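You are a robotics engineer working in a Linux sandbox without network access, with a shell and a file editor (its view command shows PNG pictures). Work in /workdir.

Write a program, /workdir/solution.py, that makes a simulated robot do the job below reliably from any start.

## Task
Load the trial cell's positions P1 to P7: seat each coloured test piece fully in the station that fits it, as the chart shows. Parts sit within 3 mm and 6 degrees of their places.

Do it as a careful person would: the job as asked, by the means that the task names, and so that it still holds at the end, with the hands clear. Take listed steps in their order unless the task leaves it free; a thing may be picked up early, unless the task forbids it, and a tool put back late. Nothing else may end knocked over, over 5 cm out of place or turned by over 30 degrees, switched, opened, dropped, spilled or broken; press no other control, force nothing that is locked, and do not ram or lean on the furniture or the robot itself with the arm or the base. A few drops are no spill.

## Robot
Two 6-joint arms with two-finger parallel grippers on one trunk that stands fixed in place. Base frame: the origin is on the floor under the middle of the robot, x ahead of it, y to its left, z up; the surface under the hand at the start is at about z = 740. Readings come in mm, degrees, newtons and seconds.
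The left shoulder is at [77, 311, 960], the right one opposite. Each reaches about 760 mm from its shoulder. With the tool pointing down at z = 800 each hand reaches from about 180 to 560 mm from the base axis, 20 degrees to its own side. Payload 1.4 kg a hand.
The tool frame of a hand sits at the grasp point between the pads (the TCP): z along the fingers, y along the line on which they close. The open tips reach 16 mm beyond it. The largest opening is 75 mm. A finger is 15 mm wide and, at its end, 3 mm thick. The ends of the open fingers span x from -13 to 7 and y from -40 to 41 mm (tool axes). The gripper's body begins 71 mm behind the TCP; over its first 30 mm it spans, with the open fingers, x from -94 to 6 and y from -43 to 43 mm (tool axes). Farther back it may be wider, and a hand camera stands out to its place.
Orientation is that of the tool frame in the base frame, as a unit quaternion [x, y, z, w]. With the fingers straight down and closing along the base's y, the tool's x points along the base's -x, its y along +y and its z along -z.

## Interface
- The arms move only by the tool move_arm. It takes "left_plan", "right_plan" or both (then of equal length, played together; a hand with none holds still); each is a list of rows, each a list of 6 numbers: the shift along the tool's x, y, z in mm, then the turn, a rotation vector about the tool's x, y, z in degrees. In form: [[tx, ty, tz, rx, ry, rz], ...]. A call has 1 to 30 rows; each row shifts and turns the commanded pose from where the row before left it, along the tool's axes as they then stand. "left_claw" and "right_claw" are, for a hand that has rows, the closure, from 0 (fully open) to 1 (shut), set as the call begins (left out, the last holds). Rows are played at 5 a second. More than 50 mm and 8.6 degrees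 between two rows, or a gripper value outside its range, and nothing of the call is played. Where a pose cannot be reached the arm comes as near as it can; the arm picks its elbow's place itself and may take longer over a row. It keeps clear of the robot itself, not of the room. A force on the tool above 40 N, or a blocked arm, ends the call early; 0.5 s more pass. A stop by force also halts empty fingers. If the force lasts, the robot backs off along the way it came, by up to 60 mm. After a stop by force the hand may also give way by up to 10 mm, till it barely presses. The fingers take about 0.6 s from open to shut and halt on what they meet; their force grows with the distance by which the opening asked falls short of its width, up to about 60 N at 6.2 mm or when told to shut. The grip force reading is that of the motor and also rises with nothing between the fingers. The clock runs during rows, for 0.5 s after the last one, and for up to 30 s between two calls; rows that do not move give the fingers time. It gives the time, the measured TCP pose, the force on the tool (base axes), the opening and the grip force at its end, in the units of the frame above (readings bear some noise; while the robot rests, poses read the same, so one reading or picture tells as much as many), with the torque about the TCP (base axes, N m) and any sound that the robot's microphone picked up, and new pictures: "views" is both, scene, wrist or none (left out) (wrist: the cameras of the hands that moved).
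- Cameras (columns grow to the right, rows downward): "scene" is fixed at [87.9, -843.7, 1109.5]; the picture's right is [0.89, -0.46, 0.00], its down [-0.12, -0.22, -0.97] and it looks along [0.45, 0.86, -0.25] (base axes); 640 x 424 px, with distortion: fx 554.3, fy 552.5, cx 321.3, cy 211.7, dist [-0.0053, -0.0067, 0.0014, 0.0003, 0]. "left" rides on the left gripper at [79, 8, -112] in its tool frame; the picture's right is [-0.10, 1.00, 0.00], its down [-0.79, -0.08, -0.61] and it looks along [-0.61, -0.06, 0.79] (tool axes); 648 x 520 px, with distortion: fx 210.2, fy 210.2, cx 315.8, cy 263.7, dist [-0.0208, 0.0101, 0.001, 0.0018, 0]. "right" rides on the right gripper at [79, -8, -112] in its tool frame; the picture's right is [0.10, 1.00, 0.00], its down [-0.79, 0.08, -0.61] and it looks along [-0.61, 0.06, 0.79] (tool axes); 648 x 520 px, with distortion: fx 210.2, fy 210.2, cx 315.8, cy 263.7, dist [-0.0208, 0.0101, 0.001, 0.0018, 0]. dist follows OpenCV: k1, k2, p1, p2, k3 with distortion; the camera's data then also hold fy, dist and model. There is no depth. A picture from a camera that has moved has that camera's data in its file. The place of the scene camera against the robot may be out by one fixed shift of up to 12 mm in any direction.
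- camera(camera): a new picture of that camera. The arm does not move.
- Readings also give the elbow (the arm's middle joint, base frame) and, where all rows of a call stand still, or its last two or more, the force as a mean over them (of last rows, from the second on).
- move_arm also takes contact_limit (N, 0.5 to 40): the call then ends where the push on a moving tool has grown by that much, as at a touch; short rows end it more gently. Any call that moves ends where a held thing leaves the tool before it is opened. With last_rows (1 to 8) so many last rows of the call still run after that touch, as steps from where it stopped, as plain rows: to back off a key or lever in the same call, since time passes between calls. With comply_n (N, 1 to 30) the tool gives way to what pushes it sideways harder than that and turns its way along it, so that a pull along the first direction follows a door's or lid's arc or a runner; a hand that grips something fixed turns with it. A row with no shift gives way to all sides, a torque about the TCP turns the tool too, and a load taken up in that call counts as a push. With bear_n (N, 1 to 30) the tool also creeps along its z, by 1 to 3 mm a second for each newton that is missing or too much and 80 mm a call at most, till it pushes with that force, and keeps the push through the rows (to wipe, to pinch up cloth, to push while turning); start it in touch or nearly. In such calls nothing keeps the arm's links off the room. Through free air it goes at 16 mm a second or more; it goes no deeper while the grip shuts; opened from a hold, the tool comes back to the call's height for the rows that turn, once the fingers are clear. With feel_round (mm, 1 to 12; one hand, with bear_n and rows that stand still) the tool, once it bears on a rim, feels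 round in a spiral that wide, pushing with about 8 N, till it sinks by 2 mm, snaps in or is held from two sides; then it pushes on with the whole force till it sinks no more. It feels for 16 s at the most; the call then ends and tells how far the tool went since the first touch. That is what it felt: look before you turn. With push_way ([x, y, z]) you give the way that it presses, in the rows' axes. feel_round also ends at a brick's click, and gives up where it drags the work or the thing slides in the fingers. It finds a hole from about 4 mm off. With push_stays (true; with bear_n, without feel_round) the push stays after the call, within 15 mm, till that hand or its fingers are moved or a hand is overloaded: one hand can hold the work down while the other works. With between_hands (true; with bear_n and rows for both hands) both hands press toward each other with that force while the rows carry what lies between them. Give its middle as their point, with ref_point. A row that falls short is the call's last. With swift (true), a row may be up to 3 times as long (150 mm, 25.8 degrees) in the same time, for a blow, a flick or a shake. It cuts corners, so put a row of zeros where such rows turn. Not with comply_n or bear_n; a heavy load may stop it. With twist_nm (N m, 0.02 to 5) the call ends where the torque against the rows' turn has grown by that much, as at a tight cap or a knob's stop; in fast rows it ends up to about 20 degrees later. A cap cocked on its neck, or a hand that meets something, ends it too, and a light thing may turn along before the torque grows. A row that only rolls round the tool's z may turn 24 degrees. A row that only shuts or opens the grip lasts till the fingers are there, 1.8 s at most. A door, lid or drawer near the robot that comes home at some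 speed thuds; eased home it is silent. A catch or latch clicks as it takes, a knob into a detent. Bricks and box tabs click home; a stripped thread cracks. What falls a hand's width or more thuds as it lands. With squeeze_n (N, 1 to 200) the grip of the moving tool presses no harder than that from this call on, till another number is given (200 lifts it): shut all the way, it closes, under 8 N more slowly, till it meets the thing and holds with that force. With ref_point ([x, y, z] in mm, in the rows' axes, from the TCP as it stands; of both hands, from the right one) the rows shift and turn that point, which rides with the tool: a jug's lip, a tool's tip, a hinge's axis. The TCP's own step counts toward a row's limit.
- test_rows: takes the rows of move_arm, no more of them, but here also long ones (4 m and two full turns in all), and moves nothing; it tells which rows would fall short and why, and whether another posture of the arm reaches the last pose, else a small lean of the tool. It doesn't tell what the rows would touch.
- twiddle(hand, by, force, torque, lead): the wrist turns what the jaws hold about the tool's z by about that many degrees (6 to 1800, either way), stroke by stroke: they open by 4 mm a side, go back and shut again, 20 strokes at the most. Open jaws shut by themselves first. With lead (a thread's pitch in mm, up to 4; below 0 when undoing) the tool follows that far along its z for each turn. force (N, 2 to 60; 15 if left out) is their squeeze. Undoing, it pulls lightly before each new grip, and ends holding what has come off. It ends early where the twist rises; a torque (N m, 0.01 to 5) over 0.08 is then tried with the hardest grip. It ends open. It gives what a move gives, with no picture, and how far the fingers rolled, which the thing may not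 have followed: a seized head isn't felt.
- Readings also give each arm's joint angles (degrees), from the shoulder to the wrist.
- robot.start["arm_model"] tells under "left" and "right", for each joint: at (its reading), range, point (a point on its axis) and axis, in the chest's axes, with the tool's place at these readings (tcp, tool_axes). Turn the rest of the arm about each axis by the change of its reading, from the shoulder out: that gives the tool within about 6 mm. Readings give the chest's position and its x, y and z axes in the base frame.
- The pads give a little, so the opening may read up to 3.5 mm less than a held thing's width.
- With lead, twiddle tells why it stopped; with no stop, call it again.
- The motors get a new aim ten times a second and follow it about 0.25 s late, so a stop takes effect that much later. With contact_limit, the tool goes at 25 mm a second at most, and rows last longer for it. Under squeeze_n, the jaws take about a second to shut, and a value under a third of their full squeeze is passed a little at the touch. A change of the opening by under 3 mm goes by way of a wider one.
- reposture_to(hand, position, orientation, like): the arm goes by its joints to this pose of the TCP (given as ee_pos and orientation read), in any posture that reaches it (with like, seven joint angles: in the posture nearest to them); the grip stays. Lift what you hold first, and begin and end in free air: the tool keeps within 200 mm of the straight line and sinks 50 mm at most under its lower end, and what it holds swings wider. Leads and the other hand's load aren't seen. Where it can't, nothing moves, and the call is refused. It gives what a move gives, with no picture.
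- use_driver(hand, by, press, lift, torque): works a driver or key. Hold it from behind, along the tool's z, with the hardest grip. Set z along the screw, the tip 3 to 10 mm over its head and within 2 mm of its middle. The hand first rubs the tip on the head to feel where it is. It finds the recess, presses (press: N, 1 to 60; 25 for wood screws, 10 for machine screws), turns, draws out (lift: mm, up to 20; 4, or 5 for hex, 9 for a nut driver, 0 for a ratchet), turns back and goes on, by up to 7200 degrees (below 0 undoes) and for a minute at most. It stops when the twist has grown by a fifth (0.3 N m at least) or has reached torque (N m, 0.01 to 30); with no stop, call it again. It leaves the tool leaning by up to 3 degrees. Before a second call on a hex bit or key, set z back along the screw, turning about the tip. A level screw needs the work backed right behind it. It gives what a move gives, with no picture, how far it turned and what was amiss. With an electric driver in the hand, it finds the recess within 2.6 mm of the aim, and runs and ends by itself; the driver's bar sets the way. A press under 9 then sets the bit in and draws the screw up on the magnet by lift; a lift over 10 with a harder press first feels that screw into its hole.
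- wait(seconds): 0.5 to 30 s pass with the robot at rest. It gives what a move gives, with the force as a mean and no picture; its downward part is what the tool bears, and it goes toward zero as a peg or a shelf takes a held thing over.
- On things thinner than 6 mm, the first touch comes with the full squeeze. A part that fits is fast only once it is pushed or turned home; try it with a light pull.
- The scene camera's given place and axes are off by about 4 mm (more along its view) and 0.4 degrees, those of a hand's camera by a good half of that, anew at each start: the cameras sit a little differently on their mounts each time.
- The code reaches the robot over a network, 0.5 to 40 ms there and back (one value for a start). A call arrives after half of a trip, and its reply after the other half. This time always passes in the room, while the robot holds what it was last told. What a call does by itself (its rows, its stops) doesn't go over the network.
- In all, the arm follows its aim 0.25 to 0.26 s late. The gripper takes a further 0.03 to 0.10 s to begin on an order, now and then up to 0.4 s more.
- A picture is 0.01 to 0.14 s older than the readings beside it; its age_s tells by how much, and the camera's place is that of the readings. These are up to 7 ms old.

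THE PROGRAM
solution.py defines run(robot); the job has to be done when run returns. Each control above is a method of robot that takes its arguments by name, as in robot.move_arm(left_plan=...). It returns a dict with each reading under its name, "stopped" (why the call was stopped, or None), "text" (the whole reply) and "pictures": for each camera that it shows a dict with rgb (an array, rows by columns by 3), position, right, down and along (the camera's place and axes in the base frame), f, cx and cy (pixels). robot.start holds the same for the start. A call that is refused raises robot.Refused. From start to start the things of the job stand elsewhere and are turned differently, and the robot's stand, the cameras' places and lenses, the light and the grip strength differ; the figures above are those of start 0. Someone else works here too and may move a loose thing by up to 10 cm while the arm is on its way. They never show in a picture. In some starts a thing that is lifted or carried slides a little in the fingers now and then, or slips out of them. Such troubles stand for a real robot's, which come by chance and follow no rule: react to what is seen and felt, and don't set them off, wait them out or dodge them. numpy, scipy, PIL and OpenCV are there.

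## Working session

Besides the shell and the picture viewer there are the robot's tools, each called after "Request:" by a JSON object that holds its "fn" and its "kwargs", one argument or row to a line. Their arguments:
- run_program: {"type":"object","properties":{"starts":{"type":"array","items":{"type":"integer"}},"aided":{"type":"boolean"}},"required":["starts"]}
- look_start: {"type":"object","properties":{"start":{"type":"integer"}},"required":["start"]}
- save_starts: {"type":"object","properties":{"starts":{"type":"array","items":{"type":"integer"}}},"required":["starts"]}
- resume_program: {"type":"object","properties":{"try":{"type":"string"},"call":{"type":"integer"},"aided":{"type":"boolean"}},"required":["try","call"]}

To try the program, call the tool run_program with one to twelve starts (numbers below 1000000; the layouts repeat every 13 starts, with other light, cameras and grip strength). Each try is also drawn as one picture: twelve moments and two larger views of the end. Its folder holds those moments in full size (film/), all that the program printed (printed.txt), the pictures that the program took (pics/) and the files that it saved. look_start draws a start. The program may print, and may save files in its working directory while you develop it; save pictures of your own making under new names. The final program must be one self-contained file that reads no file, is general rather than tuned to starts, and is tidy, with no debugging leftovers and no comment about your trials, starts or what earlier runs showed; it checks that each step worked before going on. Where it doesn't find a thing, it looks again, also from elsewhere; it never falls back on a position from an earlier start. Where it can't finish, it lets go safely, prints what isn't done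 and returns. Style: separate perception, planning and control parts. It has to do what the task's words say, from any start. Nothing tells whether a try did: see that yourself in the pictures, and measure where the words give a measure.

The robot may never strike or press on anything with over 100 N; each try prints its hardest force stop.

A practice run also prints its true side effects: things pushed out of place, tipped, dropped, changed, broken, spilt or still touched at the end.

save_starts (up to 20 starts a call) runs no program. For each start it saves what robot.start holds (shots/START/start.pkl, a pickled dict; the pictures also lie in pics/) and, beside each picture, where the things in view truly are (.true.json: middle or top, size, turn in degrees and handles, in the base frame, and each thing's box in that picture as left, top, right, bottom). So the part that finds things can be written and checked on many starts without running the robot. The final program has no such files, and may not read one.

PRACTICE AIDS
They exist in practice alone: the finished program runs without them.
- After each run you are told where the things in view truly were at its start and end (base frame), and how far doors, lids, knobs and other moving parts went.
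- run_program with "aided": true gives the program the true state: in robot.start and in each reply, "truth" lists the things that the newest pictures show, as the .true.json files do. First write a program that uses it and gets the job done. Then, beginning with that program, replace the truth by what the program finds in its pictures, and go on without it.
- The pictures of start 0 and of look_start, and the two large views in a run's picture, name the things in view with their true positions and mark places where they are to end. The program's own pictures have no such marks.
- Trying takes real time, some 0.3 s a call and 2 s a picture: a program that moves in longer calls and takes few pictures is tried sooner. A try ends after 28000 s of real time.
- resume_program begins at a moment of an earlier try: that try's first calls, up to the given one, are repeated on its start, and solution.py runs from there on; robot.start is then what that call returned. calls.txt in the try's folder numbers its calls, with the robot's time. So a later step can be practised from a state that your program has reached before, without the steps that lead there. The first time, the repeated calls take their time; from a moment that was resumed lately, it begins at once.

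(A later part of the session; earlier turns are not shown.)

```bash
cd /workdir; cat src/30_vision.py
```

```text
# ====================================================================================== perception

GAMMA = 2.2


def white_of(picture):
    """The colour that grey has in this camera."""
    rgb = picture["rgb"].reshape(-1, 3).astype(np.float32)
    grey = rgb[(rgb.min(1) > 50) & (rgb.max(1) < 245) & (np.ptp(rgb, axis=1) < .25 * rgb.max(1))]
    return np.median(grey / grey.mean(1, keepdims=True), 0) if len(grey) else np.ones(3, np.float32)


class View:
    """A picture with its lens, its pose in the cell and the things that hide parts of it."""

    def __init__(self, picture, white):
        self.light = cv2.GaussianBlur((picture["rgb"].astype(np.float32) / white) ** GAMMA, (0, 0), .5)
        self.image = self.light ** (1 / GAMMA)
        self.size = np.array(self.image.shape[1::-1])
        self.focal = np.array([picture["f"], picture.get("fy", picture["f"])])
        self.centre = np.array([picture["cx"], picture["cy"]])
        self.lens = np.array(picture.get("dist", [0] * 5), float)
        left, _, right = np.linalg.svd(np.array([picture[key] for key in ("right", "down", "along")]).T)
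        self.given = shift(*picture["position"])
        self.given[:3, :3] = left @ right
        self.pose = self.given
        self.robot = []         # the robot's own solids, in the camera's frame
        self.registered = False

    def pixels(self, local):
        flat = local[..., :2] / np.maximum(local[..., 2:], 1.)
        x, y = flat[..., 0], flat[..., 1]
        k1, k2, p1, p2, k3 = self.lens
        r2 = np.minimum(x * x + y * y, 6)
        gain = 1 + r2 * (k1 + r2 * (k2 + r2 * k3))
        bent = np.stack([x * gain + 2 * p1 * x * y + p2 * (r2 + 2 * x * x),
                         y * gain + 2 * p2 * x * y + p1 * (r2 + 2 * y * y)], -1)
        return np.clip(bent * self.focal + self.centre, -2e4, 2e4)

    def shows(self, local):
        uv = self.pixels(local)
        inside = (uv > 4).all(-1) & (uv < self.size - 5).all(-1)
        return inside & (norm(local[..., :2], axis=-1) < 2.2 * local[..., 2])

    def project(self, points):
        return self.pixels(carry(inv(self.pose), points))

    def grain(self, pose):
        """Millimetres per pixel at a thing with this pose."""
        return norm(pose[:3, 3] - self.pose[:3, 3]) / self.focal[0]

    def on_level(self, uv, z):
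        """Where a pixel's ray meets a level plane of the cell; None if it does not."""
        matrix = np.c_[np.diag(np.r_[self.focal, 0])[:, :2], np.r_[self.centre, 1]]
        flat = cv2.undistortPoints(np.array(uv, float).reshape(1, 1, 2), matrix, self.lens).ravel()
        way = self.pose[:3, :3] @ np.r_[flat, 1]
        length = (z - self.pose[Z, 3]) / way[Z]
        return self.pose[:3, 3] + length * way if length > 0 else None

    def sample(self, image, uv):
        uv = uv.astype(np.float32)
        return cv2.remap(image, uv[..., 0], uv[..., 1], cv2.INTER_LINEAR, borderMode=cv2.BORDER_REPLICATE)

    def cover(self, solids, pose=None, grow=0):
        """Mask of solids that are given in the cell, or in a frame with this pose in the camera."""
        mask = np.zeros(self.size[::-1], np.uint8)
        pose = inv(self.pose) if pose is None else pose
        for solid in solids:
            local = carry(pose, solid.corners)
            if (local[:, Z] > 5).any():
                behind = local[:, Z] <= 5
                local = np.vstack([local[~behind], *(towards_lens(local[~behind], b) for b in local[behind])])
                fill_hull(mask, self.pixels(local))
        return cv2.dilate(mask, np.ones((2 * grow + 1,) * 2, np.uint8)) > 0

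    @cached_property
    def robot_mask(self):
        return self.cover(self.robot, EYE, grow=1)

    @cached_property
    def hsv(self):
        return cv2.cvtColor(self.image / 255, cv2.COLOR_RGB2HSV)

    def hue_match(self, hue, tolerance):
        off = np.abs((self.hsv[..., 0] - hue + 180) % 360 - 180)
        return ramp(off, 1.25 * tolerance, .75 * tolerance) * ramp(self.hsv[..., 2], .04, .1)

    def tint(self, piece):
        """How much each pixel has the piece's colour, from 0 to 1; None for the white piece."""
        if piece.hue is None:
            return None
        saturation = self.hsv[..., 1]
        gaps = [abs(piece.hue - other.hue) for other in PIECES if other is not piece and other.hue is not None]
        tint = self.hue_match(piece.hue, min(30, min(gaps) / 2)) * ramp(saturation, .2, .38)
        if abs(piece.hue - PLATE_HUE) < 30:
            tint = np.where(self.cover([PLATE], grow=2), tint * ramp(saturation, .48, .62), tint)
        return tint

    def level_map(self, image, xs, ys, z):
        """The image as it would lie on a level plane of the cell, and which of that is in view."""
        x, y = np.meshgrid(xs, ys, indexing="ij")
        local = carry(inv(self.pose), np.stack([x, y, np.full_like(x, z)], -1))
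        return self.sample(image.astype(np.float32), self.pixels(local)), self.shows(local)


def towards_lens(points, behind):
    """Where the lines from the points to one behind the camera come close to the lens."""
    part = (points[:, Z:] - 5) / (points[:, Z:] - behind[Z])
    return points + part * (behind - points)


def fill_hull(mask, uv, value=1):
    hull = cv2.convexHull(np.round(uv * 8).astype(np.int32))
    cv2.fillConvexPoly(mask, hull, value, shift=3)


# ---- fitting a shape to the edges in a picture

EDGE_NOISE = .7


@dataclass
class Fit:
    change: np.ndarray       # the correction that was found, as a pose
    information: np.ndarray  # how firmly the picture fixes it
    quality: float           # the share of the expected edge points that lie on an edge
    count: int


def find_edges(view, uv, normals, kinds, reach, tint=None, outer=None):
    """The offset along each normal to the likeliest edge, and that edge's strength."""
    steps = np.arange(-reach - 1.5, reach + 1.51, .5)
    across = uv[:, None] + steps[:, None] * normals[:, None]
    tangents = (normals[:, ::-1] * [1, -1])[:, None]
    linear = sum(view.sample(view.light, across + k * tangents) for k in (-1, 0, 1)) / 3
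    profile = linear ** (1 / GAMMA)
    slope = profile[:, 3:-1] - profile[:, 1:-3]
    strength = np.sqrt(np.square(slope).mean(2))
    strength[kinds == BRIGHT_INSIDE] = slope[kinds == BRIGHT_INSIDE].mean(2).clip(0)
    light = np.pad(profile[kinds == BRIGHT_LINE].mean(2), ((0, 0), (2, 2)), mode="edge")
    strength[kinds == BRIGHT_LINE] = (light[:, 4:-4] - np.maximum(light[:, :-8], light[:, 8:])).clip(0)
    offsets, middle = steps[3:-3], strength[:, 1:-1]
    peaks = (middle >= strength[:, :-2]) & (middle > strength[:, 2:]) & (middle > 3.5)
    score = peaks * np.sqrt(middle) * np.exp(-.5 * (offsets / (.6 * reach)) ** 2)
    if tint is not None:
        colour = view.sample(tint, across)
        fall = (colour[:, :-6] - colour[:, 6:]).clip(0)
        score *= np.where(outer[:, None], .25 + fall, 1)
    rows, best = np.arange(len(uv)), score.argmax(1)
    found, peak = score[rows, best] > 0, middle[rows, best]
    # A lens blurs light, not grey values: the edge's true middle is where the light changes fastest.
    steepness = np.where((kinds == BRIGHT_LINE)[:, None], strength, norm(linear[:, 3:-1] - linear[:, 1:-3], axis=2))
    best = np.clip(best - 1 + steepness[rows[:, None], best[:, None] + [0, 1, 2]].argmax(1), 0, len(offsets) - 1)
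    before, top, after = (steepness[rows, best + k] for k in range(3))
    between = np.clip(.25 * (before - after) / np.minimum(before - 2 * top + after, -1e-6), -.25, .25)
    return np.where(found, offsets[best] + between, 0), np.where(found, peak, 0)


def fit_edges(view, shape, pivot, placing, covariance, reaches, blockers=(), tint=None, start=None):
    """Finds the change for which the shape, at pivot @ change @ placing in the camera, fits the picture.

    The covariance tells how large a change is likely; blockers are solids in the camera's frame."""
    prior = inv(covariance)
    change = np.zeros(6) if start is None else np.array(start, float)
    for turn, reach in enumerate(reaches):
        in_pivot = pose_of(change) @ placing
        in_camera = pivot @ in_pivot
        if turn in (0, len(reaches) - 2):
            points, along, kinds, outer = shape.edges_seen_from(inv(in_camera)[:3, 3])
            local = carry(in_camera, points)
            seen = np.flatnonzero(view.shows(local))
            for solid in (*view.robot, *blockers):
                seen = seen[~solid.hides(np.zeros(3), local[seen])]
            points, along, kinds, outer = points[seen], along[seen], kinds[seen], outer[seen]
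        if len(points) < 12:
            return Fit(EYE, np.zeros((6, 6)), 0., 0)
        local = carry(in_camera, points)
        uv = view.pixels(local)
        normals = unit(view.pixels(carry(in_camera, points + .5 * along)) - uv)[:, ::-1] * [1, -1]
        offsets, strength = find_edges(view, uv, normals, kinds, reach, tint, outer)
        pull = normals * view.focal / local[:, Z:]
        pull = np.c_[pull, -dot(pull, local[:, :2]) / local[:, Z]] @ pivot[:3, :3]
        slopes = np.c_[pull, np.radians(np.cross(carry(in_pivot, points) - change[:3], pull))]
        trust = ramp(strength, 0, 25) * np.where(kinds >= BRIGHT_INSIDE, 3, 1) / EDGE_NOISE ** 2
        step = np.zeros(6)
        for width in (.5, .5, .3, .2, .2, .2):
            weighted = slopes.T * trust / (1 + ((offsets - slopes @ step) / (width * reach)) ** 2)
            information = weighted @ slopes
            step = np.linalg.solve(information + prior, weighted @ offsets - prior @ change)
        change += step
    on_edge = (strength > 0) & (np.abs(offsets - slopes @ step) < .8)
    quality = np.average(on_edge, weights=np.where(kinds >= BRIGHT_INSIDE, 3, 1))
    return Fit(pose_of(change), information, quality, len(points))


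# ---- finding the cell

CELL_QUALITY = .6


def plate_guesses(views, distance, yaws, count):
    """Where the blue plate may be, as poses in the frame in which the views' poses are given."""
    step, half = 5., 300.
    axis = np.arange(-distance - half, distance + half + 1, step)
    evidence = np.zeros((len(axis), len(axis)), np.float32)
    for view in views:
        blue = view.hue_match(PLATE_HUE, 30) * ramp(view.hsv[..., 1], .14, .26)
        flat, shown = view.level_map((blue - .25) * ~view.robot_mask, axis, axis, 0.)
        evidence += flat * shown
    x, y = np.meshgrid(*[np.arange(-half, half + 1, step)] * 2, indexing="ij")
    guesses = []
    for yaw in yaws:
        cos, sin = spin(Z, yaw)[:2, X]
        u, v = x * cos + y * sin, y * cos - x * sin
        beyond = np.maximum(np.maximum(PLATE_X[0] - u, u - PLATE_X[1]), np.abs(v) - PLATE_Y[1])
        template = np.select([beyond < 0, beyond < 30], [1, -1.5]).astype(np.float32)
        score = cv2.matchTemplate(evidence, template, cv2.TM_CCORR)
        i, j = np.unravel_index(score.argmax(), score.shape)
        guesses.append((score[i, j], shift(axis[i] + half, axis[j] + half) @ spin(Z, yaw)))
    return [pose for _, pose in sorted(guesses, key=lambda guess: -guess[0])[:count]]


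def search_cell(view, distance, yaws):
    """The camera's pose in the cell, when its present estimate may be far off."""
    fits = []
    for guess in plate_guesses([view], distance, yaws, 3):
        pivot = inv(view.pose) @ guess
        for nudge in ((0, 0, 0), (8, 0, 0), (-8, 0, 0), (0, 8, 0), (0, -8, 0), (0, 0, 2), (0, 0, -2)):
            fit = fit_edges(view, CELL, pivot, EYE, spread(30, 30, 20, 4, 4, 4), (12, 9, 6, 4, 3, 2, 2),
                            start=np.r_[nudge[:2], 0, 0, 0, nudge[2]])
            fits.append((fit.quality * (fit.count > 150), inv(pivot @ fit.change)))
            if fits[-1][0] > CELL_QUALITY + .1:
                return fits[-1]
    return max(fits, key=lambda found: found[0])


def find_mount(view, tool, opening):
    """The camera's true pose on its hand, from the outline of the fingers."""
    nominal = inv(tool) @ view.given
    fit = fit_edges(view, finger_shape(opening), EYE, inv(nominal), spread(3, 3, 3, .25, .25, .25),
                    (14, 10, 6, 4, 3, 2, 2))
    dbg("mount", fit)
    return nominal @ inv(fit.change)


class Calibration:
    """Where the cell stands and how the arms differ from their readings, learnt from pictures."""

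    ARM_USUAL = np.r_[np.zeros(6), .55, .25, .45, .39, 0, 0, 0, .2, .2]   # offsets, sag, wind-up
    ARM_SPREAD = np.r_[np.full(6, 2.5), np.full(3, .5), np.full(6, .15)]
    LEFT_OVER = spread(.7, .7, .7, .17, .17, .17)

    def __init__(self):
        self.prior = inv(spread(30, 30, 10, .25, .35, 4, *self.ARM_SPREAD, *self.ARM_SPREAD))
        self.restart(EYE)

    def restart(self, cell):
        self.usual = np.r_[cell[:3, 3], vector_of(spin(Y, .6) @ cell)[3:], self.ARM_USUAL, self.ARM_USUAL]
        self.values, self.covariance = self.usual.copy(), inv(self.prior)
        self.sightings = {hand: [] for hand in SIDES}

    @property
    def cell(self):
        return pose_of(self.values[:6])

    def joint_error(self, hand, joints, lag=0., values=None):
        """True joint angles less their readings; lag is the reading less the command."""
        values = self.values if values is None else values
        arm = values[..., 6:21] if hand == "left" else values[..., 21:]
        sag = np.insert(arm[..., 6:9] * gravity_levers(hand, joints), [0, 3, 3], 0, axis=-1)
        return arm[..., :6] + sag + arm[..., 9:] * lag

    def tool(self, hand, joints, lag=0., values=None):
        """The tool's true pose in the cell at these readings."""
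        cell = pose_of((self.values if values is None else values)[..., :6])
        return inv(cell) @ tool_at(hand, joints + self.joint_error(hand, joints, lag, values))

    def readings_for(self, hand, tool):
        true = joints_for(hand, self.cell @ tool)
        return true - self.joint_error(hand, true)

    def linearised(self, hand, joints, lag, mount, measured):
        """The cameras' modelled poses against the measured ones, and the slopes of that."""
        trials = self.values + np.vstack([np.zeros(len(self.values)), .01 * np.eye(len(self.values))])
        misses = vector_of(inv(measured) @ self.tool(hand, joints, lag, trials[:, None]) @ mount)
        return misses[0], np.moveaxis(misses[1:] - misses[0], 0, -1) / .01

    def camera(self, hand, joints, lag, mount):
        """The expected pose of a hand's camera, and its covariance."""
        pose = self.tool(hand, joints, lag) @ mount
        slopes = self.linearised(hand, joints[None], lag[None], mount, pose)[1][0]
        return pose, slopes @ self.covariance @ slopes.T + 2 * self.LEFT_OVER

    def add(self, hand, joints, lag, mount, measured, information):
        weight = information @ inv(np.eye(6) + self.LEFT_OVER @ information)
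        self.sightings[hand].append((joints, lag, mount, measured, weight))
        for _ in range(2):
            normal, pull = self.prior.copy(), self.prior @ (self.usual - self.values)
            for name, sightings in self.sightings.items():
                if sightings:
                    *seen, weights = (np.array(column) for column in zip(*sightings))
                    misses, slopes = self.linearised(name, *seen)
                    oddness = np.einsum("ni,nij,nj->n", misses, weights, misses)
                    weights = weights / (1 + oddness / 60 * (len(sightings) > 4))[:, None, None]
                    weighted = np.einsum("nik,nij->nkj", slopes, weights)
                    normal += np.einsum("nkj,njl->kl", weighted, slopes)
                    pull -= np.einsum("nkj,nj->k", weighted, misses)
            self.covariance = inv(normal)
            self.values = self.values + self.covariance @ pull


def gravity_levers(hand, joints):
    """How far the hand's weight hangs out from joints 2, 3 and 4, against a middling posture."""
    elbow, bend, _, tool = arm_frames(hand, joints)
    points = np.stack([carry(tool, np.array([[-20., 0., -120.]]))[..., 0, :], elbow[..., :3, 3], bend[..., :3, 3]])
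    heading = np.radians(-SIDES[hand] * joints[..., 0])
    weight, at_elbow, at_bend = dot((points - shoulder_of(hand))[..., :2], np.stack([np.cos(heading), np.sin(heading)], -1))
    return np.stack([(weight - SHOULDER_OUT) / 400, (weight - at_elbow) / 250, (weight - at_bend) / 100], -1)


# ---- finding the pieces

PIECE_QUALITY, HELD_QUALITY = .5, .72


@dataclass
class Sighting:
    pose: np.ndarray
    score: float
    grain: float    # mm per pixel

    @property
    def worth(self):
        return self.score - .08 * self.grain


def floor_under(x, y):
    """The level on which a loose piece would rest here."""
    return np.where((PLATE_X[0] < x) & (x < PLATE_X[1]) & (np.abs(y) < PLATE_Y[1]), 0., TABLE_LEVEL)


def on_table(x, y):
    """Whether a loose piece may be here: on the table and not in the chart."""
    return (TABLE_X[0] < x) & (x < TABLE_X[1]) & (np.abs(y) < TABLE_Y[1]) & ((x < 230) | (np.abs(y) > 380))


def resting(piece, turn, x, y):
    """The pose of a piece that lies at this place under this turn."""
    return shift(x, y, floor_under(x, y) - carry(turn, piece.shape.corners)[:, Z].min()) @ turn


def stencil(view, piece, pose):
    """A mask of the piece's outline, and its corner in the picture."""
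    outlines = [view.project(carry(pose, solid.corners)) for solid in piece.shape.solids]
    corner = np.floor(np.vstack(outlines).min(0))
    mask = np.zeros(np.clip(np.vstack(outlines).max(0) - corner + 2, 2, 400).astype(int)[::-1], np.float32)
    for outline in outlines:
        fill_hull(mask, outline - corner)
    return mask, corner


def colour_patches(view, piece, tint, area):
    """Places within the area where the picture has about a piece's worth of its colour."""
    patches = cv2.morphologyEx((tint > .5).astype(np.uint8), cv2.MORPH_OPEN, np.ones((2, 2)))
    _, _, sizes, middles = cv2.connectedComponentsWithStats(cv2.morphologyEx(patches, cv2.MORPH_CLOSE, np.ones((3, 3))))
    places = []
    for size, uv in zip(sizes[1:, cv2.CC_STAT_AREA], middles[1:]):
        place = view.on_level(uv, TABLE_LEVEL + 22) if size > 15 else None
        if place is not None and on_table(*place[:2]) and (area[0] < place[:2]).all() and (place[:2] < area[1]).all():
            share = size / stencil(view, piece, resting(piece, EYE, *place[:2]))[0].sum().clip(1)
            if .15 < share < 3.5:
                places.append((abs(np.log(share)), place))
    return [place for _, place in sorted(places, key=lambda entry: entry[0])[:3]]


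def coloured_guesses(view, piece, tint, hidden, area):
    """Resting poses of a coloured piece, each with how well its outline covers the colour."""
    if abs(piece.hue - RAIL_HUE) < 30:
        tint = tint * ~view.cover(RAIL_FRAME, grow=2)
    turns = [spin(Z, yaw) @ rest for k, rest in enumerate(piece.rests)
             for yaw in (np.arange(0, 180, 15.) if k else piece.yaws)]
    for middle in colour_patches(view, piece, tint, area):
        span = int(90 * view.focal[0] / max(carry(inv(view.pose), middle[None])[0, Z], 60)) + 6
        origin = np.round(view.project(middle[None])[0]) - span
        window = np.stack(np.meshgrid(*[np.arange(2 * span)] * 2), -1) + origin
        inside = (window >= 0).all(-1) & (window < view.size).all(-1)
        colour, bare = (view.sample(image.astype(np.float32), window) * inside for image in (tint, (1 - tint) * ~hidden))
        guesses = []
        for turn in turns:
            pose = resting(piece, turn, *middle[:2])
            mask, corner = stencil(view, piece, pose)
            if max(mask.shape) >= 2 * span:
                continue
            hits, misses = (cv2.matchTemplate(image, mask, cv2.TM_CCORR) for image in (colour, bare))
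            row, column = np.unravel_index((hits - .7 * misses).argmax(), hits.shape)
            near = colour[max(row - 6, 0):row + mask.shape[0] + 6, max(column - 6, 0):column + mask.shape[1] + 6]
            place = view.on_level(view.project(pose[None, :3, 3])[0] + origin + [column, row] - corner, pose[Z, 3])
            if place is not None:
                overlap = hits[row, column] / max(near.sum() + misses[row, column], .6 * mask.sum())
                guesses.append((overlap, resting(piece, turn, *place[:2])))
        yield from sorted(guesses, key=lambda guess: -guess[0])[:5]


def white_guesses(view, piece, hidden, area):
    """Resting poses of the link: its top is brighter than all round it, with two dark holes if upright."""
    step, border = 2., 20
    xs, ys = (np.arange(low - border * step, high + border * step, step) for low, high in area.T)
    x, y = np.meshgrid(xs[border:-border], ys[border:-border], indexing="ij")
    brightness = np.where(hidden, np.nan, view.image.min(2) + 10)
    guesses = []
    for floor in (TABLE_LEVEL, 0.):
        light, shown = view.level_map(brightness, xs, ys, floor + 23)
        light = np.log(np.where(shown, light, np.nan))
        possible = on_table(x, y) & (floor_under(x, y) == floor)
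        for yaw in np.arange(0, 180, 10.) if possible.any() else ():
            def at(*points):
                offsets = border + np.round(np.array(points) @ spin(Z, yaw)[:2, :2].T / step).astype(int)
                return np.array([light[i:i + x.shape[0], j:j + x.shape[1]] for i, j in offsets])

            def darker(points, contrast):
                return np.nan_to_num(np.clip((face - at(*points)) / contrast, -1, 1), nan=.3)

            face = at((0, 0), (7, 5), (7, -5), (-7, 5), (-7, -5)).min(0)
            ring = darker([(u, v) for u in (-22, 0, 22) for v in (-17, 17)] + [(-38, 0), (38, 0)], .1).mean(0)
            upright = .55 * ring + .45 * darker([(-19, 0), (19, 0)], .3).min(0)
            lying = .9 * ring - darker([(-26, 0), (-17, 0), (17, 0), (26, 0)], .15).max(0).clip(0)
            for rest, score in zip(piece.rests, (upright, lying)):
                score = cv2.blur(np.where(possible & np.isfinite(face), score, 0).astype(np.float32), (2, 2))
                best = np.unravel_index(score.argmax(), score.shape)
                guesses.append((score[best], resting(piece, spin(Z, yaw) @ rest, x[best], y[best])))
    return sorted(guesses, key=lambda guess: -guess[0])[:5]


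def blockers_near(view, pose, others):
    """The solids of the cell and of other pieces that may hide a thing at this pose, in the camera's frame."""
    return [solid.placed(inv(view.pose)) for solid in (*CELL.solids, *others)
            if norm(solid.middle - pose[:3, 3]) < solid.radius + 200]


def refine_piece(view, piece, pose, covariance, reaches, others, tint, start=None):
    """Fits a piece that is near this pose in the cell; the covariance is in the cell's axes."""
    middle = shift(*pose[:3, 3])
    fit = fit_edges(view, piece.shape, inv(view.pose) @ middle, inv(middle) @ pose, covariance, reaches,
                    blockers_near(view, pose, others), tint, start)
    return middle @ fit.change @ inv(middle) @ pose, fit


def colour_share(view, piece, pose, others, tint):
    """How much of what should show of a piece at this pose has its colour."""
    local = carry(inv(view.pose) @ pose, .75 * piece.shape.samples[0])
    local = local[view.shows(local)]
    for solid in (*view.robot, *blockers_near(view, pose, others)):
        local = local[~solid.hides(np.zeros(3), local)]
    return view.sample(tint, view.pixels(local)[None]).mean() if len(local) > 10 else 0.


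def find_piece(view, piece, others=(), near=None, radius=130.):
    """The best sighting of a loose piece in this view, or None. Others are solids that may hide it."""
    area = np.array([TABLE_X, TABLE_Y]).T if near is None else np.array([near[:2] - radius, near[:2] + radius])
    tint = view.tint(piece)
    hidden = view.robot_mask | view.cover([*CELL.solids, *RAIL_FRAME, *others], grow=1)
    guesses = white_guesses(view, piece, hidden, area) if tint is None else coloured_guesses(view, piece, tint, hidden, area)
    sightings = []
    for likeness, guess in guesses:
        if likeness > .5:
            pose, fit = refine_piece(view, piece, guess, spread(8, 8, 1, .3, .3, 12), (5, 4, 3, 2, 2), others, tint)
            grain = view.grain(pose)
            doubt = .06 * grain * (pose[Z, Z] < .9)
            if fit.quality > PIECE_QUALITY:
                sightings.append(Sighting(pose, (likeness + fit.quality) / 2 - doubt, grain))
    return max(sightings, key=lambda sighting: sighting.score, default=None)
```

```bash
cd /workdir; cat src/35_observer.py; cat src/50_control.py
```

```text
def solids_of(places, without=None):
    return [solid.placed(pose) for piece, pose in places.items() if piece is not without
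            for solid in piece.shape.solids]


def squared_up(piece, held, pinch):
    """The pose in the tool that a piece takes when the jaws close on it with this pinch."""
    lines = held[:3, :3] @ piece.symmetries[:, :3, :3] @ spin(Z, pinch.heading)[:3, X]
    line = lines[lines[:, Y].argmax()]
    axis = np.cross(line, EYE[:3, Y])
    turned = pose_of(np.r_[0, 0, 0, unit(axis) * np.degrees(np.arcsin(norm(axis)))]) @ held
    return moved(turned, [0, -turned[Y, 3], 0])


class Grasp:
    """The pose of a held piece in the tool, with its covariance about the piece's middle."""

    def __init__(self, pose, pinch):
        twist = np.r_[0, 0, 0, pose[:3, Z]] * (3 if pinch.on_corners else 0)
        self.pose = pose
        self.covariance = spread(1, .3, 1, .3, .6, .3) + np.outer(twist, twist)
        self.slide = spread(3, .4, 3, .4, 2.5, .4) + np.outer(twist, twist)

    def update(self, seen, noise):
        """Takes in a measured change; one that is too large for chance means that the piece has slid."""
        slid = seen @ np.linalg.solve(self.covariance + noise, seen) > 16
        covariance = self.covariance + self.slide * (2 if slid else .002)
        gain, middle = covariance @ inv(covariance + noise), shift(*self.pose[:3, 3])
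        self.pose = middle @ pose_of(gain @ seen) @ inv(middle) @ self.pose
        self.covariance = covariance - gain @ covariance
        return slid


class Observer:
    """Keeps what the cameras have told: the calibration and the places of the pieces."""

    def __init__(self, start, arms):
        self.arms, self.places, self.sightings = arms, {}, {}
        self.hints = {}     # where each piece was when it was lost from sight
        self.whites = {name: white_of(picture) for name, picture in start["pictures"].items()}
        self.mounts = {hand: find_mount(View(start["pictures"][hand], self.whites[hand]),
                                        tool_at(hand, arm.joints), arm.opening) for hand, arm in arms.items()}
        self.calibration = Calibration()
        self.scene_pose = None

    def view(self, camera, picture):
        """A view whose pose is still the one that the robot gave, in the base frame."""
        view = View(picture, self.whites[camera])
        solids = list(STAND)
        for hand, arm in self.arms.items():
            links = arm_solids(hand, arm.joints + self.calibration.joint_error(hand, arm.joints))
            solids += links[:1] if hand == camera else links
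        if camera in self.arms:
            arm, mount = self.arms[camera], self.mounts[camera]
            view.pose = self.calibration.cell @ self.calibration.tool(camera, arm.joints, arm.lag) @ mount
            view.robot = [solid.placed(inv(mount)) for solid in hand_solids(arm.opening)]
        view.robot += [solid.placed(inv(view.pose)) for solid in solids]
        return view

    def guess_cell(self, views):
        """Starts the calibration from the blue plate that these base-frame views show."""
        level = shift(400, 0, PLATE_ABOVE_FLOOR)
        for view in views:
            view.pose = inv(level) @ view.pose
        self.calibration.restart(level @ plate_guesses(views, 700, np.arange(-90, 91, 3), 1)[0])

    def scene_view(self, picture):
        view = self.view("scene", picture)
        view.pose = inv(self.calibration.cell) @ view.pose
        if self.scene_pose is None:
            quality, pose = search_cell(view, 40, np.arange(-4, 5, 2))
            self.scene_pose = pose if quality > CELL_QUALITY else None
        if self.scene_pose is not None:
            view.pose, view.registered = self.scene_pose, True
        return view

    def hand_view(self, hand, picture, piece=None, held=None, learn=True):
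        """A view from a hand, which may hold a piece, fitted to the cell where enough of that shows."""
        arm, mount, view = self.arms[hand], self.mounts[hand], self.view(hand, picture)
        expected, covariance = self.calibration.camera(hand, arm.joints, arm.lag, mount)
        view.pose, start = expected, None
        blockers = [solid.placed(inv(expected)) for solid in solids_of(self.places, piece)]
        if piece is not None:
            blockers += [solid.placed(inv(mount) @ held) for solid in piece.shape.solids]
        doubt = np.sqrt(np.diag(covariance)[3:].max())
        if doubt > 1:
            quality, pose = search_cell(view, 120, np.arange(-15, 16, 3))
            start = vector_of(inv(pose) @ expected) if quality > CELL_QUALITY else None
        for looseness, reaches in ((1, (5, 3, 2, 2)), (25, (14, 10, 7, 5, 3, 2, 2))):
            fit = fit_edges(view, CELL, EYE, inv(expected), looseness * covariance, reaches, blockers, start=start)
            wanted = CELL_QUALITY + .12 * ramp(fit.count, 1200, 400) * (looseness > 1)
            view.registered = fit.quality > wanted and fit.count > (200 if doubt > 1 else 80)
            if view.registered or fit.count < 200:
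                break
        dbg("view", self, hand, view, fit, expected, picture)
        if view.registered:
            view.pose = expected @ inv(fit.change)
            if learn:
                self.calibration.add(hand, arm.joints, arm.lag, mount, view.pose, fit.information)
        return view

    def knows(self, hand):
        return bool(self.calibration.sightings[hand])

    def spot(self, view, piece, anywhere=False):
        """Looks for a loose piece near its last place, or anywhere; returns the sighting."""
        last = self.places.get(piece)
        near = None if anywhere or last is None else last[:3, 3]
        sighting = find_piece(view, piece, solids_of(self.places, piece), near)
        dbg("spot", view, piece, sighting)
        return sighting if sighting and sighting.score > (.78 if piece.hue is None else .66) else None

    def track(self, view, piece):
        """A close sighting of a piece that should still be where it was last seen, or None."""
        pose, fit = refine_piece(view, piece, self.places[piece], spread(3, 3, .7, .3, .3, 3), (7, 5, 3, 2, 2),
                                 solids_of(self.places, piece), view.tint(piece))
        tracked = Sighting(pose, fit.quality * (fit.count > 25), view.grain(pose))
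        dbg("track", view, piece, tracked)
        if tracked.score > HELD_QUALITY:
            return tracked
        return self.spot(view, piece) or (tracked if tracked.score > PIECE_QUALITY + .05 else None)

    def find_again(self, view, piece):
        """A sighting of a piece that was noted before and may have been moved since, or None."""
        if piece.in_station(self.places[piece]):
            return self.sightings[piece] if self.check_station(view, piece) else None
        return self.spot(view, piece) or self.track(view, piece)

    def take_note(self, view, pieces, anywhere=False):
        """Updates the places of these loose pieces from a view, where it is the better witness."""
        for piece in pieces:
            new, old = self.spot(view, piece, anywhere), self.sightings.get(piece)
            if new is None:
                continue
            elsewhere = old is not None and norm(new.pose[:3, 3] - old.pose[:3, 3]) > 40
            if old is None or new.worth > old.worth or (elsewhere and not anywhere and new.score > .85):
                self.note(piece, new)

    def note(self, piece, sighting):
        self.places[piece], self.sightings[piece] = sighting.pose, sighting

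    def forget(self, piece):
        if piece in self.places:
            self.hints[piece] = self.places.pop(piece)[:3, 3]
        self.sightings.pop(piece, None)

    def refine_grasp(self, view, hand, piece, grasp):
        """Brings what is known of a held piece's pose in the tool up to date with a picture."""
        mount, tint, middle = self.mounts[hand], view.tint(piece), shift(*grasp.pose[:3, 3])
        near = [solid.placed(inv(view.pose)) for solid in (*CELL.solids, *solids_of(self.places, piece))]

        def fit_from(start, reaches):
            return fit_edges(view, piece.shape, inv(mount) @ middle, inv(middle) @ grasp.pose, grasp.slide, reaches,
                             near, tint, start)

        fit = fit_from(None, (5, 3, 2, 2))
        if fit.quality < HELD_QUALITY:
            fits = [fit_from((x, 0, z, 0, 0, 0), (5, 4, 3, 2, 2)) for x in (-5, 0, 5) for z in (-4, 0, 5, 11)]
            other = max(fits, key=lambda fit: fit.quality - .004 * norm(vector_of(fit.change)))
            fit = other if other.quality > fit.quality + .06 else fit
        slid = None
        if fit.quality > PIECE_QUALITY and fit.count > 25:
            sight = np.r_[unit(middle[:3, 3] - mount[:3, 3]), 0, 0, 0]
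            noise = 3 * inv(fit.information + inv(grasp.slide)) + .7 * np.outer(sight, sight)
            noise += spread(.2, .2, .2, .5, 2, .5)
            slid = grasp.update(vector_of(fit.change), noise)
        dbg("held", self, view, hand, piece, grasp, fit, slid)

    def check_station(self, view, piece):
        """Looks whether a piece stands in its station, at whatever depth, and notes it if so."""
        others, tint, sightings = solids_of(self.places, piece), view.tint(piece), []
        axes = np.kron(np.eye(2), piece.seat[:3, :3])
        freedom = axes @ spread(.4, .4, 5, 5 if piece.rolls else 1, 1, 1) @ axes.T
        rolls = (0, -15, 15) if piece.rolls else (0,)
        for height, roll in product(np.arange(0, piece.stroke + 3, 5), rolls if view.registered else ()):
            pose, fit = refine_piece(view, piece, piece.seat @ shift(z=height) @ spin(X, roll), freedom,
                                     (5, 4, 3, 2, 2), others, tint)
            likeness = fit.quality if tint is None else colour_share(view, piece, pose, others, tint)
            if likeness > .62 and fit.quality > .45 and fit.count > 25 and piece.in_station(pose):
                score = (likeness + fit.quality) / 2 - .003 * abs(piece.off_seat(pose)[Z])
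                sightings.append(Sighting(pose, score, view.grain(pose)))
        if sightings:
            self.note(piece, max(sightings, key=lambda sighting: sighting.score))
        dbg("station", view, piece, self.sightings[piece] if sightings else None)
        return bool(sightings)


# ========================================================================================= control

STIFFNESS = np.array([1400., 1400., 1400., 700., 175., 175.])   # N mm per degree
FRICTION = np.array([.45, 1.47, .88, .93, .82, .78])  # how far a command must lead each joint to keep it going
SHAKE = np.array([1.22, 1.22, -1.25, 1.13, 1.22, 1.03])   # the lead that starts it, in parts of that
SHOULDER_ONLY, WRIST_ONLY = np.array([0, 1, 0, 0, 0, 0]), np.array([0, 0, 0, 1, 1, 1])
TAP_GAIN = np.array([1, 1, 1, .55, .4, .33])          # turn of a joint per degree by which a tap exceeds its friction
CREEP = .9      # a joint that gives this much under taps on others is not commanded as it is taken to be
ASTRAY = 1.7    # a joint this far from its aim is held back, or its command is not what it is taken for
STILL = [0.] * 6


def resampled(path, costs, parts):
    """Points at these fractions of a path, measured by the costs of its steps."""
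    way = np.r_[0, np.cumsum(costs + 1e-9)]
    return np.stack([np.interp(parts * way[-1], way, column) for column in path.T], -1)


def joints_in(reply, hand):
    """The joint angles that best fit both the rounded angles and the noisy pose of a reply."""
    tool = shift(*reply[f"{hand}_ee_pos"])
    tool[:3, :3] = Rotation.from_quat(reply[f"{hand}_orientation"]).as_matrix()
    joints = np.delete(reply[f"{hand}_joint angles"], 2)
    miss, slopes = with_slopes(lambda trials: vector_of(inv(tool) @ tool_at(hand, trials)), joints)
    return joints - least_squares(slopes, miss, [.15] * 3 + [.07] * 3, [.03] * 6)


class Arm:
    """One soft arm, driven by its joint readings against the friction in its joints."""

    def __init__(self, robot, hand):
        self.robot, self.hand = robot, hand
        self.droop = np.array([0, .25, .3, 0, 0, 0])       # where the joints come to rest, from the command
        self.taps = np.tile([1., 1., 1., 1.3, 1.05, 1.], (2, 1))   # the least tap that turns each joint, either way
        self.weight, self.gripped = 0., None               # of the held piece, and the opening on it
        self.read(robot.start)
        self.anchor()

    @property
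    def lag(self):
        return np.clip(self.joints - self.command, -2 * FRICTION, 2 * FRICTION)

    @property
    def has_lost(self):
        return self.gripped is not None and self.opening < self.gripped / 2

    def bend(self, joints, force):
        """How far the joints give under a force on the tool (N, base axes)."""
        slopes = with_slopes(lambda trials: tool_at(self.hand, trials)[..., :3, 3], joints)[1]
        return np.degrees(force @ slopes) / STIFFNESS

    def friction(self, joints):
        """The joints' friction, which grows with the load on them."""
        loads = np.insert(np.ones(joints.shape[:-1] + (4,)), [1, 1], gravity_levers(self.hand, joints)[..., :2], axis=-1)
        return FRICTION * np.maximum(loads, .6) + .17 * np.abs(self.bend(joints, self.weight * UP))

    def rest_command(self, joints):
        """The command under which the joints stand at these angles with no help from friction."""
        return joints - self.droop - self.bend(joints, -self.weight * UP)

    # ---- talking to the robot

    def read(self, reply):
        self.joints, self.opening = joints_in(reply, self.hand), reply[f"{self.hand}_gripper_width"]
        self.reply = reply

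    def anchor(self):
        """Sets the commanded pose, which the robot does not tell and a stop changes, to a known one."""
        for _ in range(2):
            position, turn, joints = (self.reply[f"{self.hand}_{key}"] for key in ("ee_pos", "orientation", "joint angles"))
            turn = np.round(turn, 2)
            self.commanded = shift(*position)
            self.commanded[:3, :3] = Rotation.from_quat(turn).as_matrix()
            with suppress(self.robot.Refused):
                self.read(self.robot.reposture_to(hand=self.hand, position=position, orientation=turn.tolist(), like=joints))
            dbg("anchor", self)
            if not self.reply["stopped"]:
                break
        self.command = joints_for(self.hand, self.commanded)

    def send(self, rows, **options):
        for first in range(0, len(rows), 30):
            self.read(self.robot.move_arm(**{f"{self.hand}_plan": rows[first:first + 30]}, **options))
            dbg("sent", self)
            if self.reply["stopped"]:
                raise Mishap(f"the {self.hand} arm was stopped: {self.reply['stopped']}")
        if self.has_lost:
            raise Mishap(f"the {self.hand} hand has lost its piece")

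    def play(self, commands):
        """Sends joint commands, one a row. The robot keeps two decimals of a row, so these are summed."""
        commands = np.clip(commands, JOINT_RANGE[0] - [0, 0, 4, 0, 0, 0], JOINT_RANGE[1])
        rows = []
        for aim in tool_at(self.hand, commands):
            start = self.commanded
            change = vector_of(inv(start) @ aim)
            count = int(max(norm(change[:3]) / 49, norm(change[3:]) / 8.4)) + 1
            for part in range(1, count + 1):
                rows.append(vector_of(inv(self.commanded) @ start @ pose_of(change * part / count)).round(2).tolist())
                self.commanded = self.commanded @ pose_of(rows[-1])
        self.command = commands[-1]
        self.send(rows)

    # ---- moving against friction

    def follow(self, path, speed=1.):
        """Goes along a joint path, with the commands leading by what friction takes; tells whether it arrived."""
        steps = np.diff(tool_at(self.hand, path)[:, :3, 3], axis=0)
        costs = np.maximum(norm(steps, axis=1) / 30, norm(np.diff(path, axis=0), axis=1) / 5.5) / speed
        count = int(costs.sum()) + 4
        pace = np.minimum(np.minimum(np.arange(count) + 1, np.arange(count)[::-1] + .5), 3)
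        aims = resampled(path, costs, np.r_[0, np.cumsum(pace)] / pace.sum())
        ways = np.clip(np.diff(aims, axis=0) / (.03 * pace[:, None]), -1, 1)
        commands = self.rest_command(aims[1:]) + ways * self.friction(aims[1:])
        self.play(np.vstack([commands, commands[-1]]))
        dbg("follow", self, path, ways[-1])
        arrived = np.abs(self.joints - path[-1]).max() < ASTRAY
        if not arrived:
            dbg("NOTE astray", self.joints - path[-1])
            self.anchor()
        return arrived

    def shake(self, joints, strengths, force=0 * UP):
        """Stays at these joint angles, or presses from them, with a shake that frees the joints from friction."""
        beats = np.r_[strengths * (-1) ** (np.arange(len(strengths)) // 2), 0]
        self.play(self.rest_command(joints) + self.bend(joints, force) + beats[:, None] * SHAKE * self.friction(joints))
        dbg("shake", self, joints, strengths, force)

    def settle(self, joints):
        """Comes to rest at these joint angles, in free air."""
        self.shake(joints, np.linspace(1.25, .55, 12))
        if np.abs(self.joints - joints).max() < ASTRAY:
            self.droop = np.clip(self.droop + .25 * np.clip(self.joints - joints, -.6, .6), -1, 1)
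        else:
            dbg("NOTE astray in settle", self.joints - joints)
            self.anchor()

    def tap(self, change):
        """Turns the wrist joints a little by one short pulse, and learns how hard a pulse must be."""
        change = np.clip(change, -.6, .6) * WRIST_ONLY * (np.abs(change) > .05)
        way, before, rest = np.sign(change), self.joints, self.rest_command(self.joints)
        which = (way > 0).astype(int), np.arange(6)
        self.play(np.array([rest + way * self.taps[which] + change / TAP_GAIN, rest + change]))
        dbg("tap", self, change, self.taps[which], before)
        short = np.clip(.6 * way * (before + change - self.joints) / TAP_GAIN, -.4, .4)
        self.taps[which] = np.clip(self.taps[which] + short, .5, 2.2)

    def swing(self, angle):
        """Turns the shoulder alone, slowly; friction holds the other joints as they are."""
        aims = self.joints + np.linspace(0, angle, int(abs(angle) / .35) + 3)[:, None] * SHOULDER_ONLY
        self.play(self.rest_command(aims) + np.sign(angle) * self.friction(aims) * SHOULDER_ONLY)
        dbg("swing", self, angle, aims[0])

    def relax(self):
        """Stops pressing, and shakes off the strain that friction keeps in the arm."""
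        self.shake(self.joints, np.linspace(1., .3, 8))

    def open(self, opening):
        self.weight, self.gripped = 0., None
        self.send([STILL], **{f"{self.hand}_claw": 1 - min(opening / FULL_OPENING, 1)})

    def grip(self):
        self.send([STILL], **{f"{self.hand}_claw": 1.})

    def picture(self):
        return self.robot.camera(camera=self.hand)["pictures"][self.hand]
```

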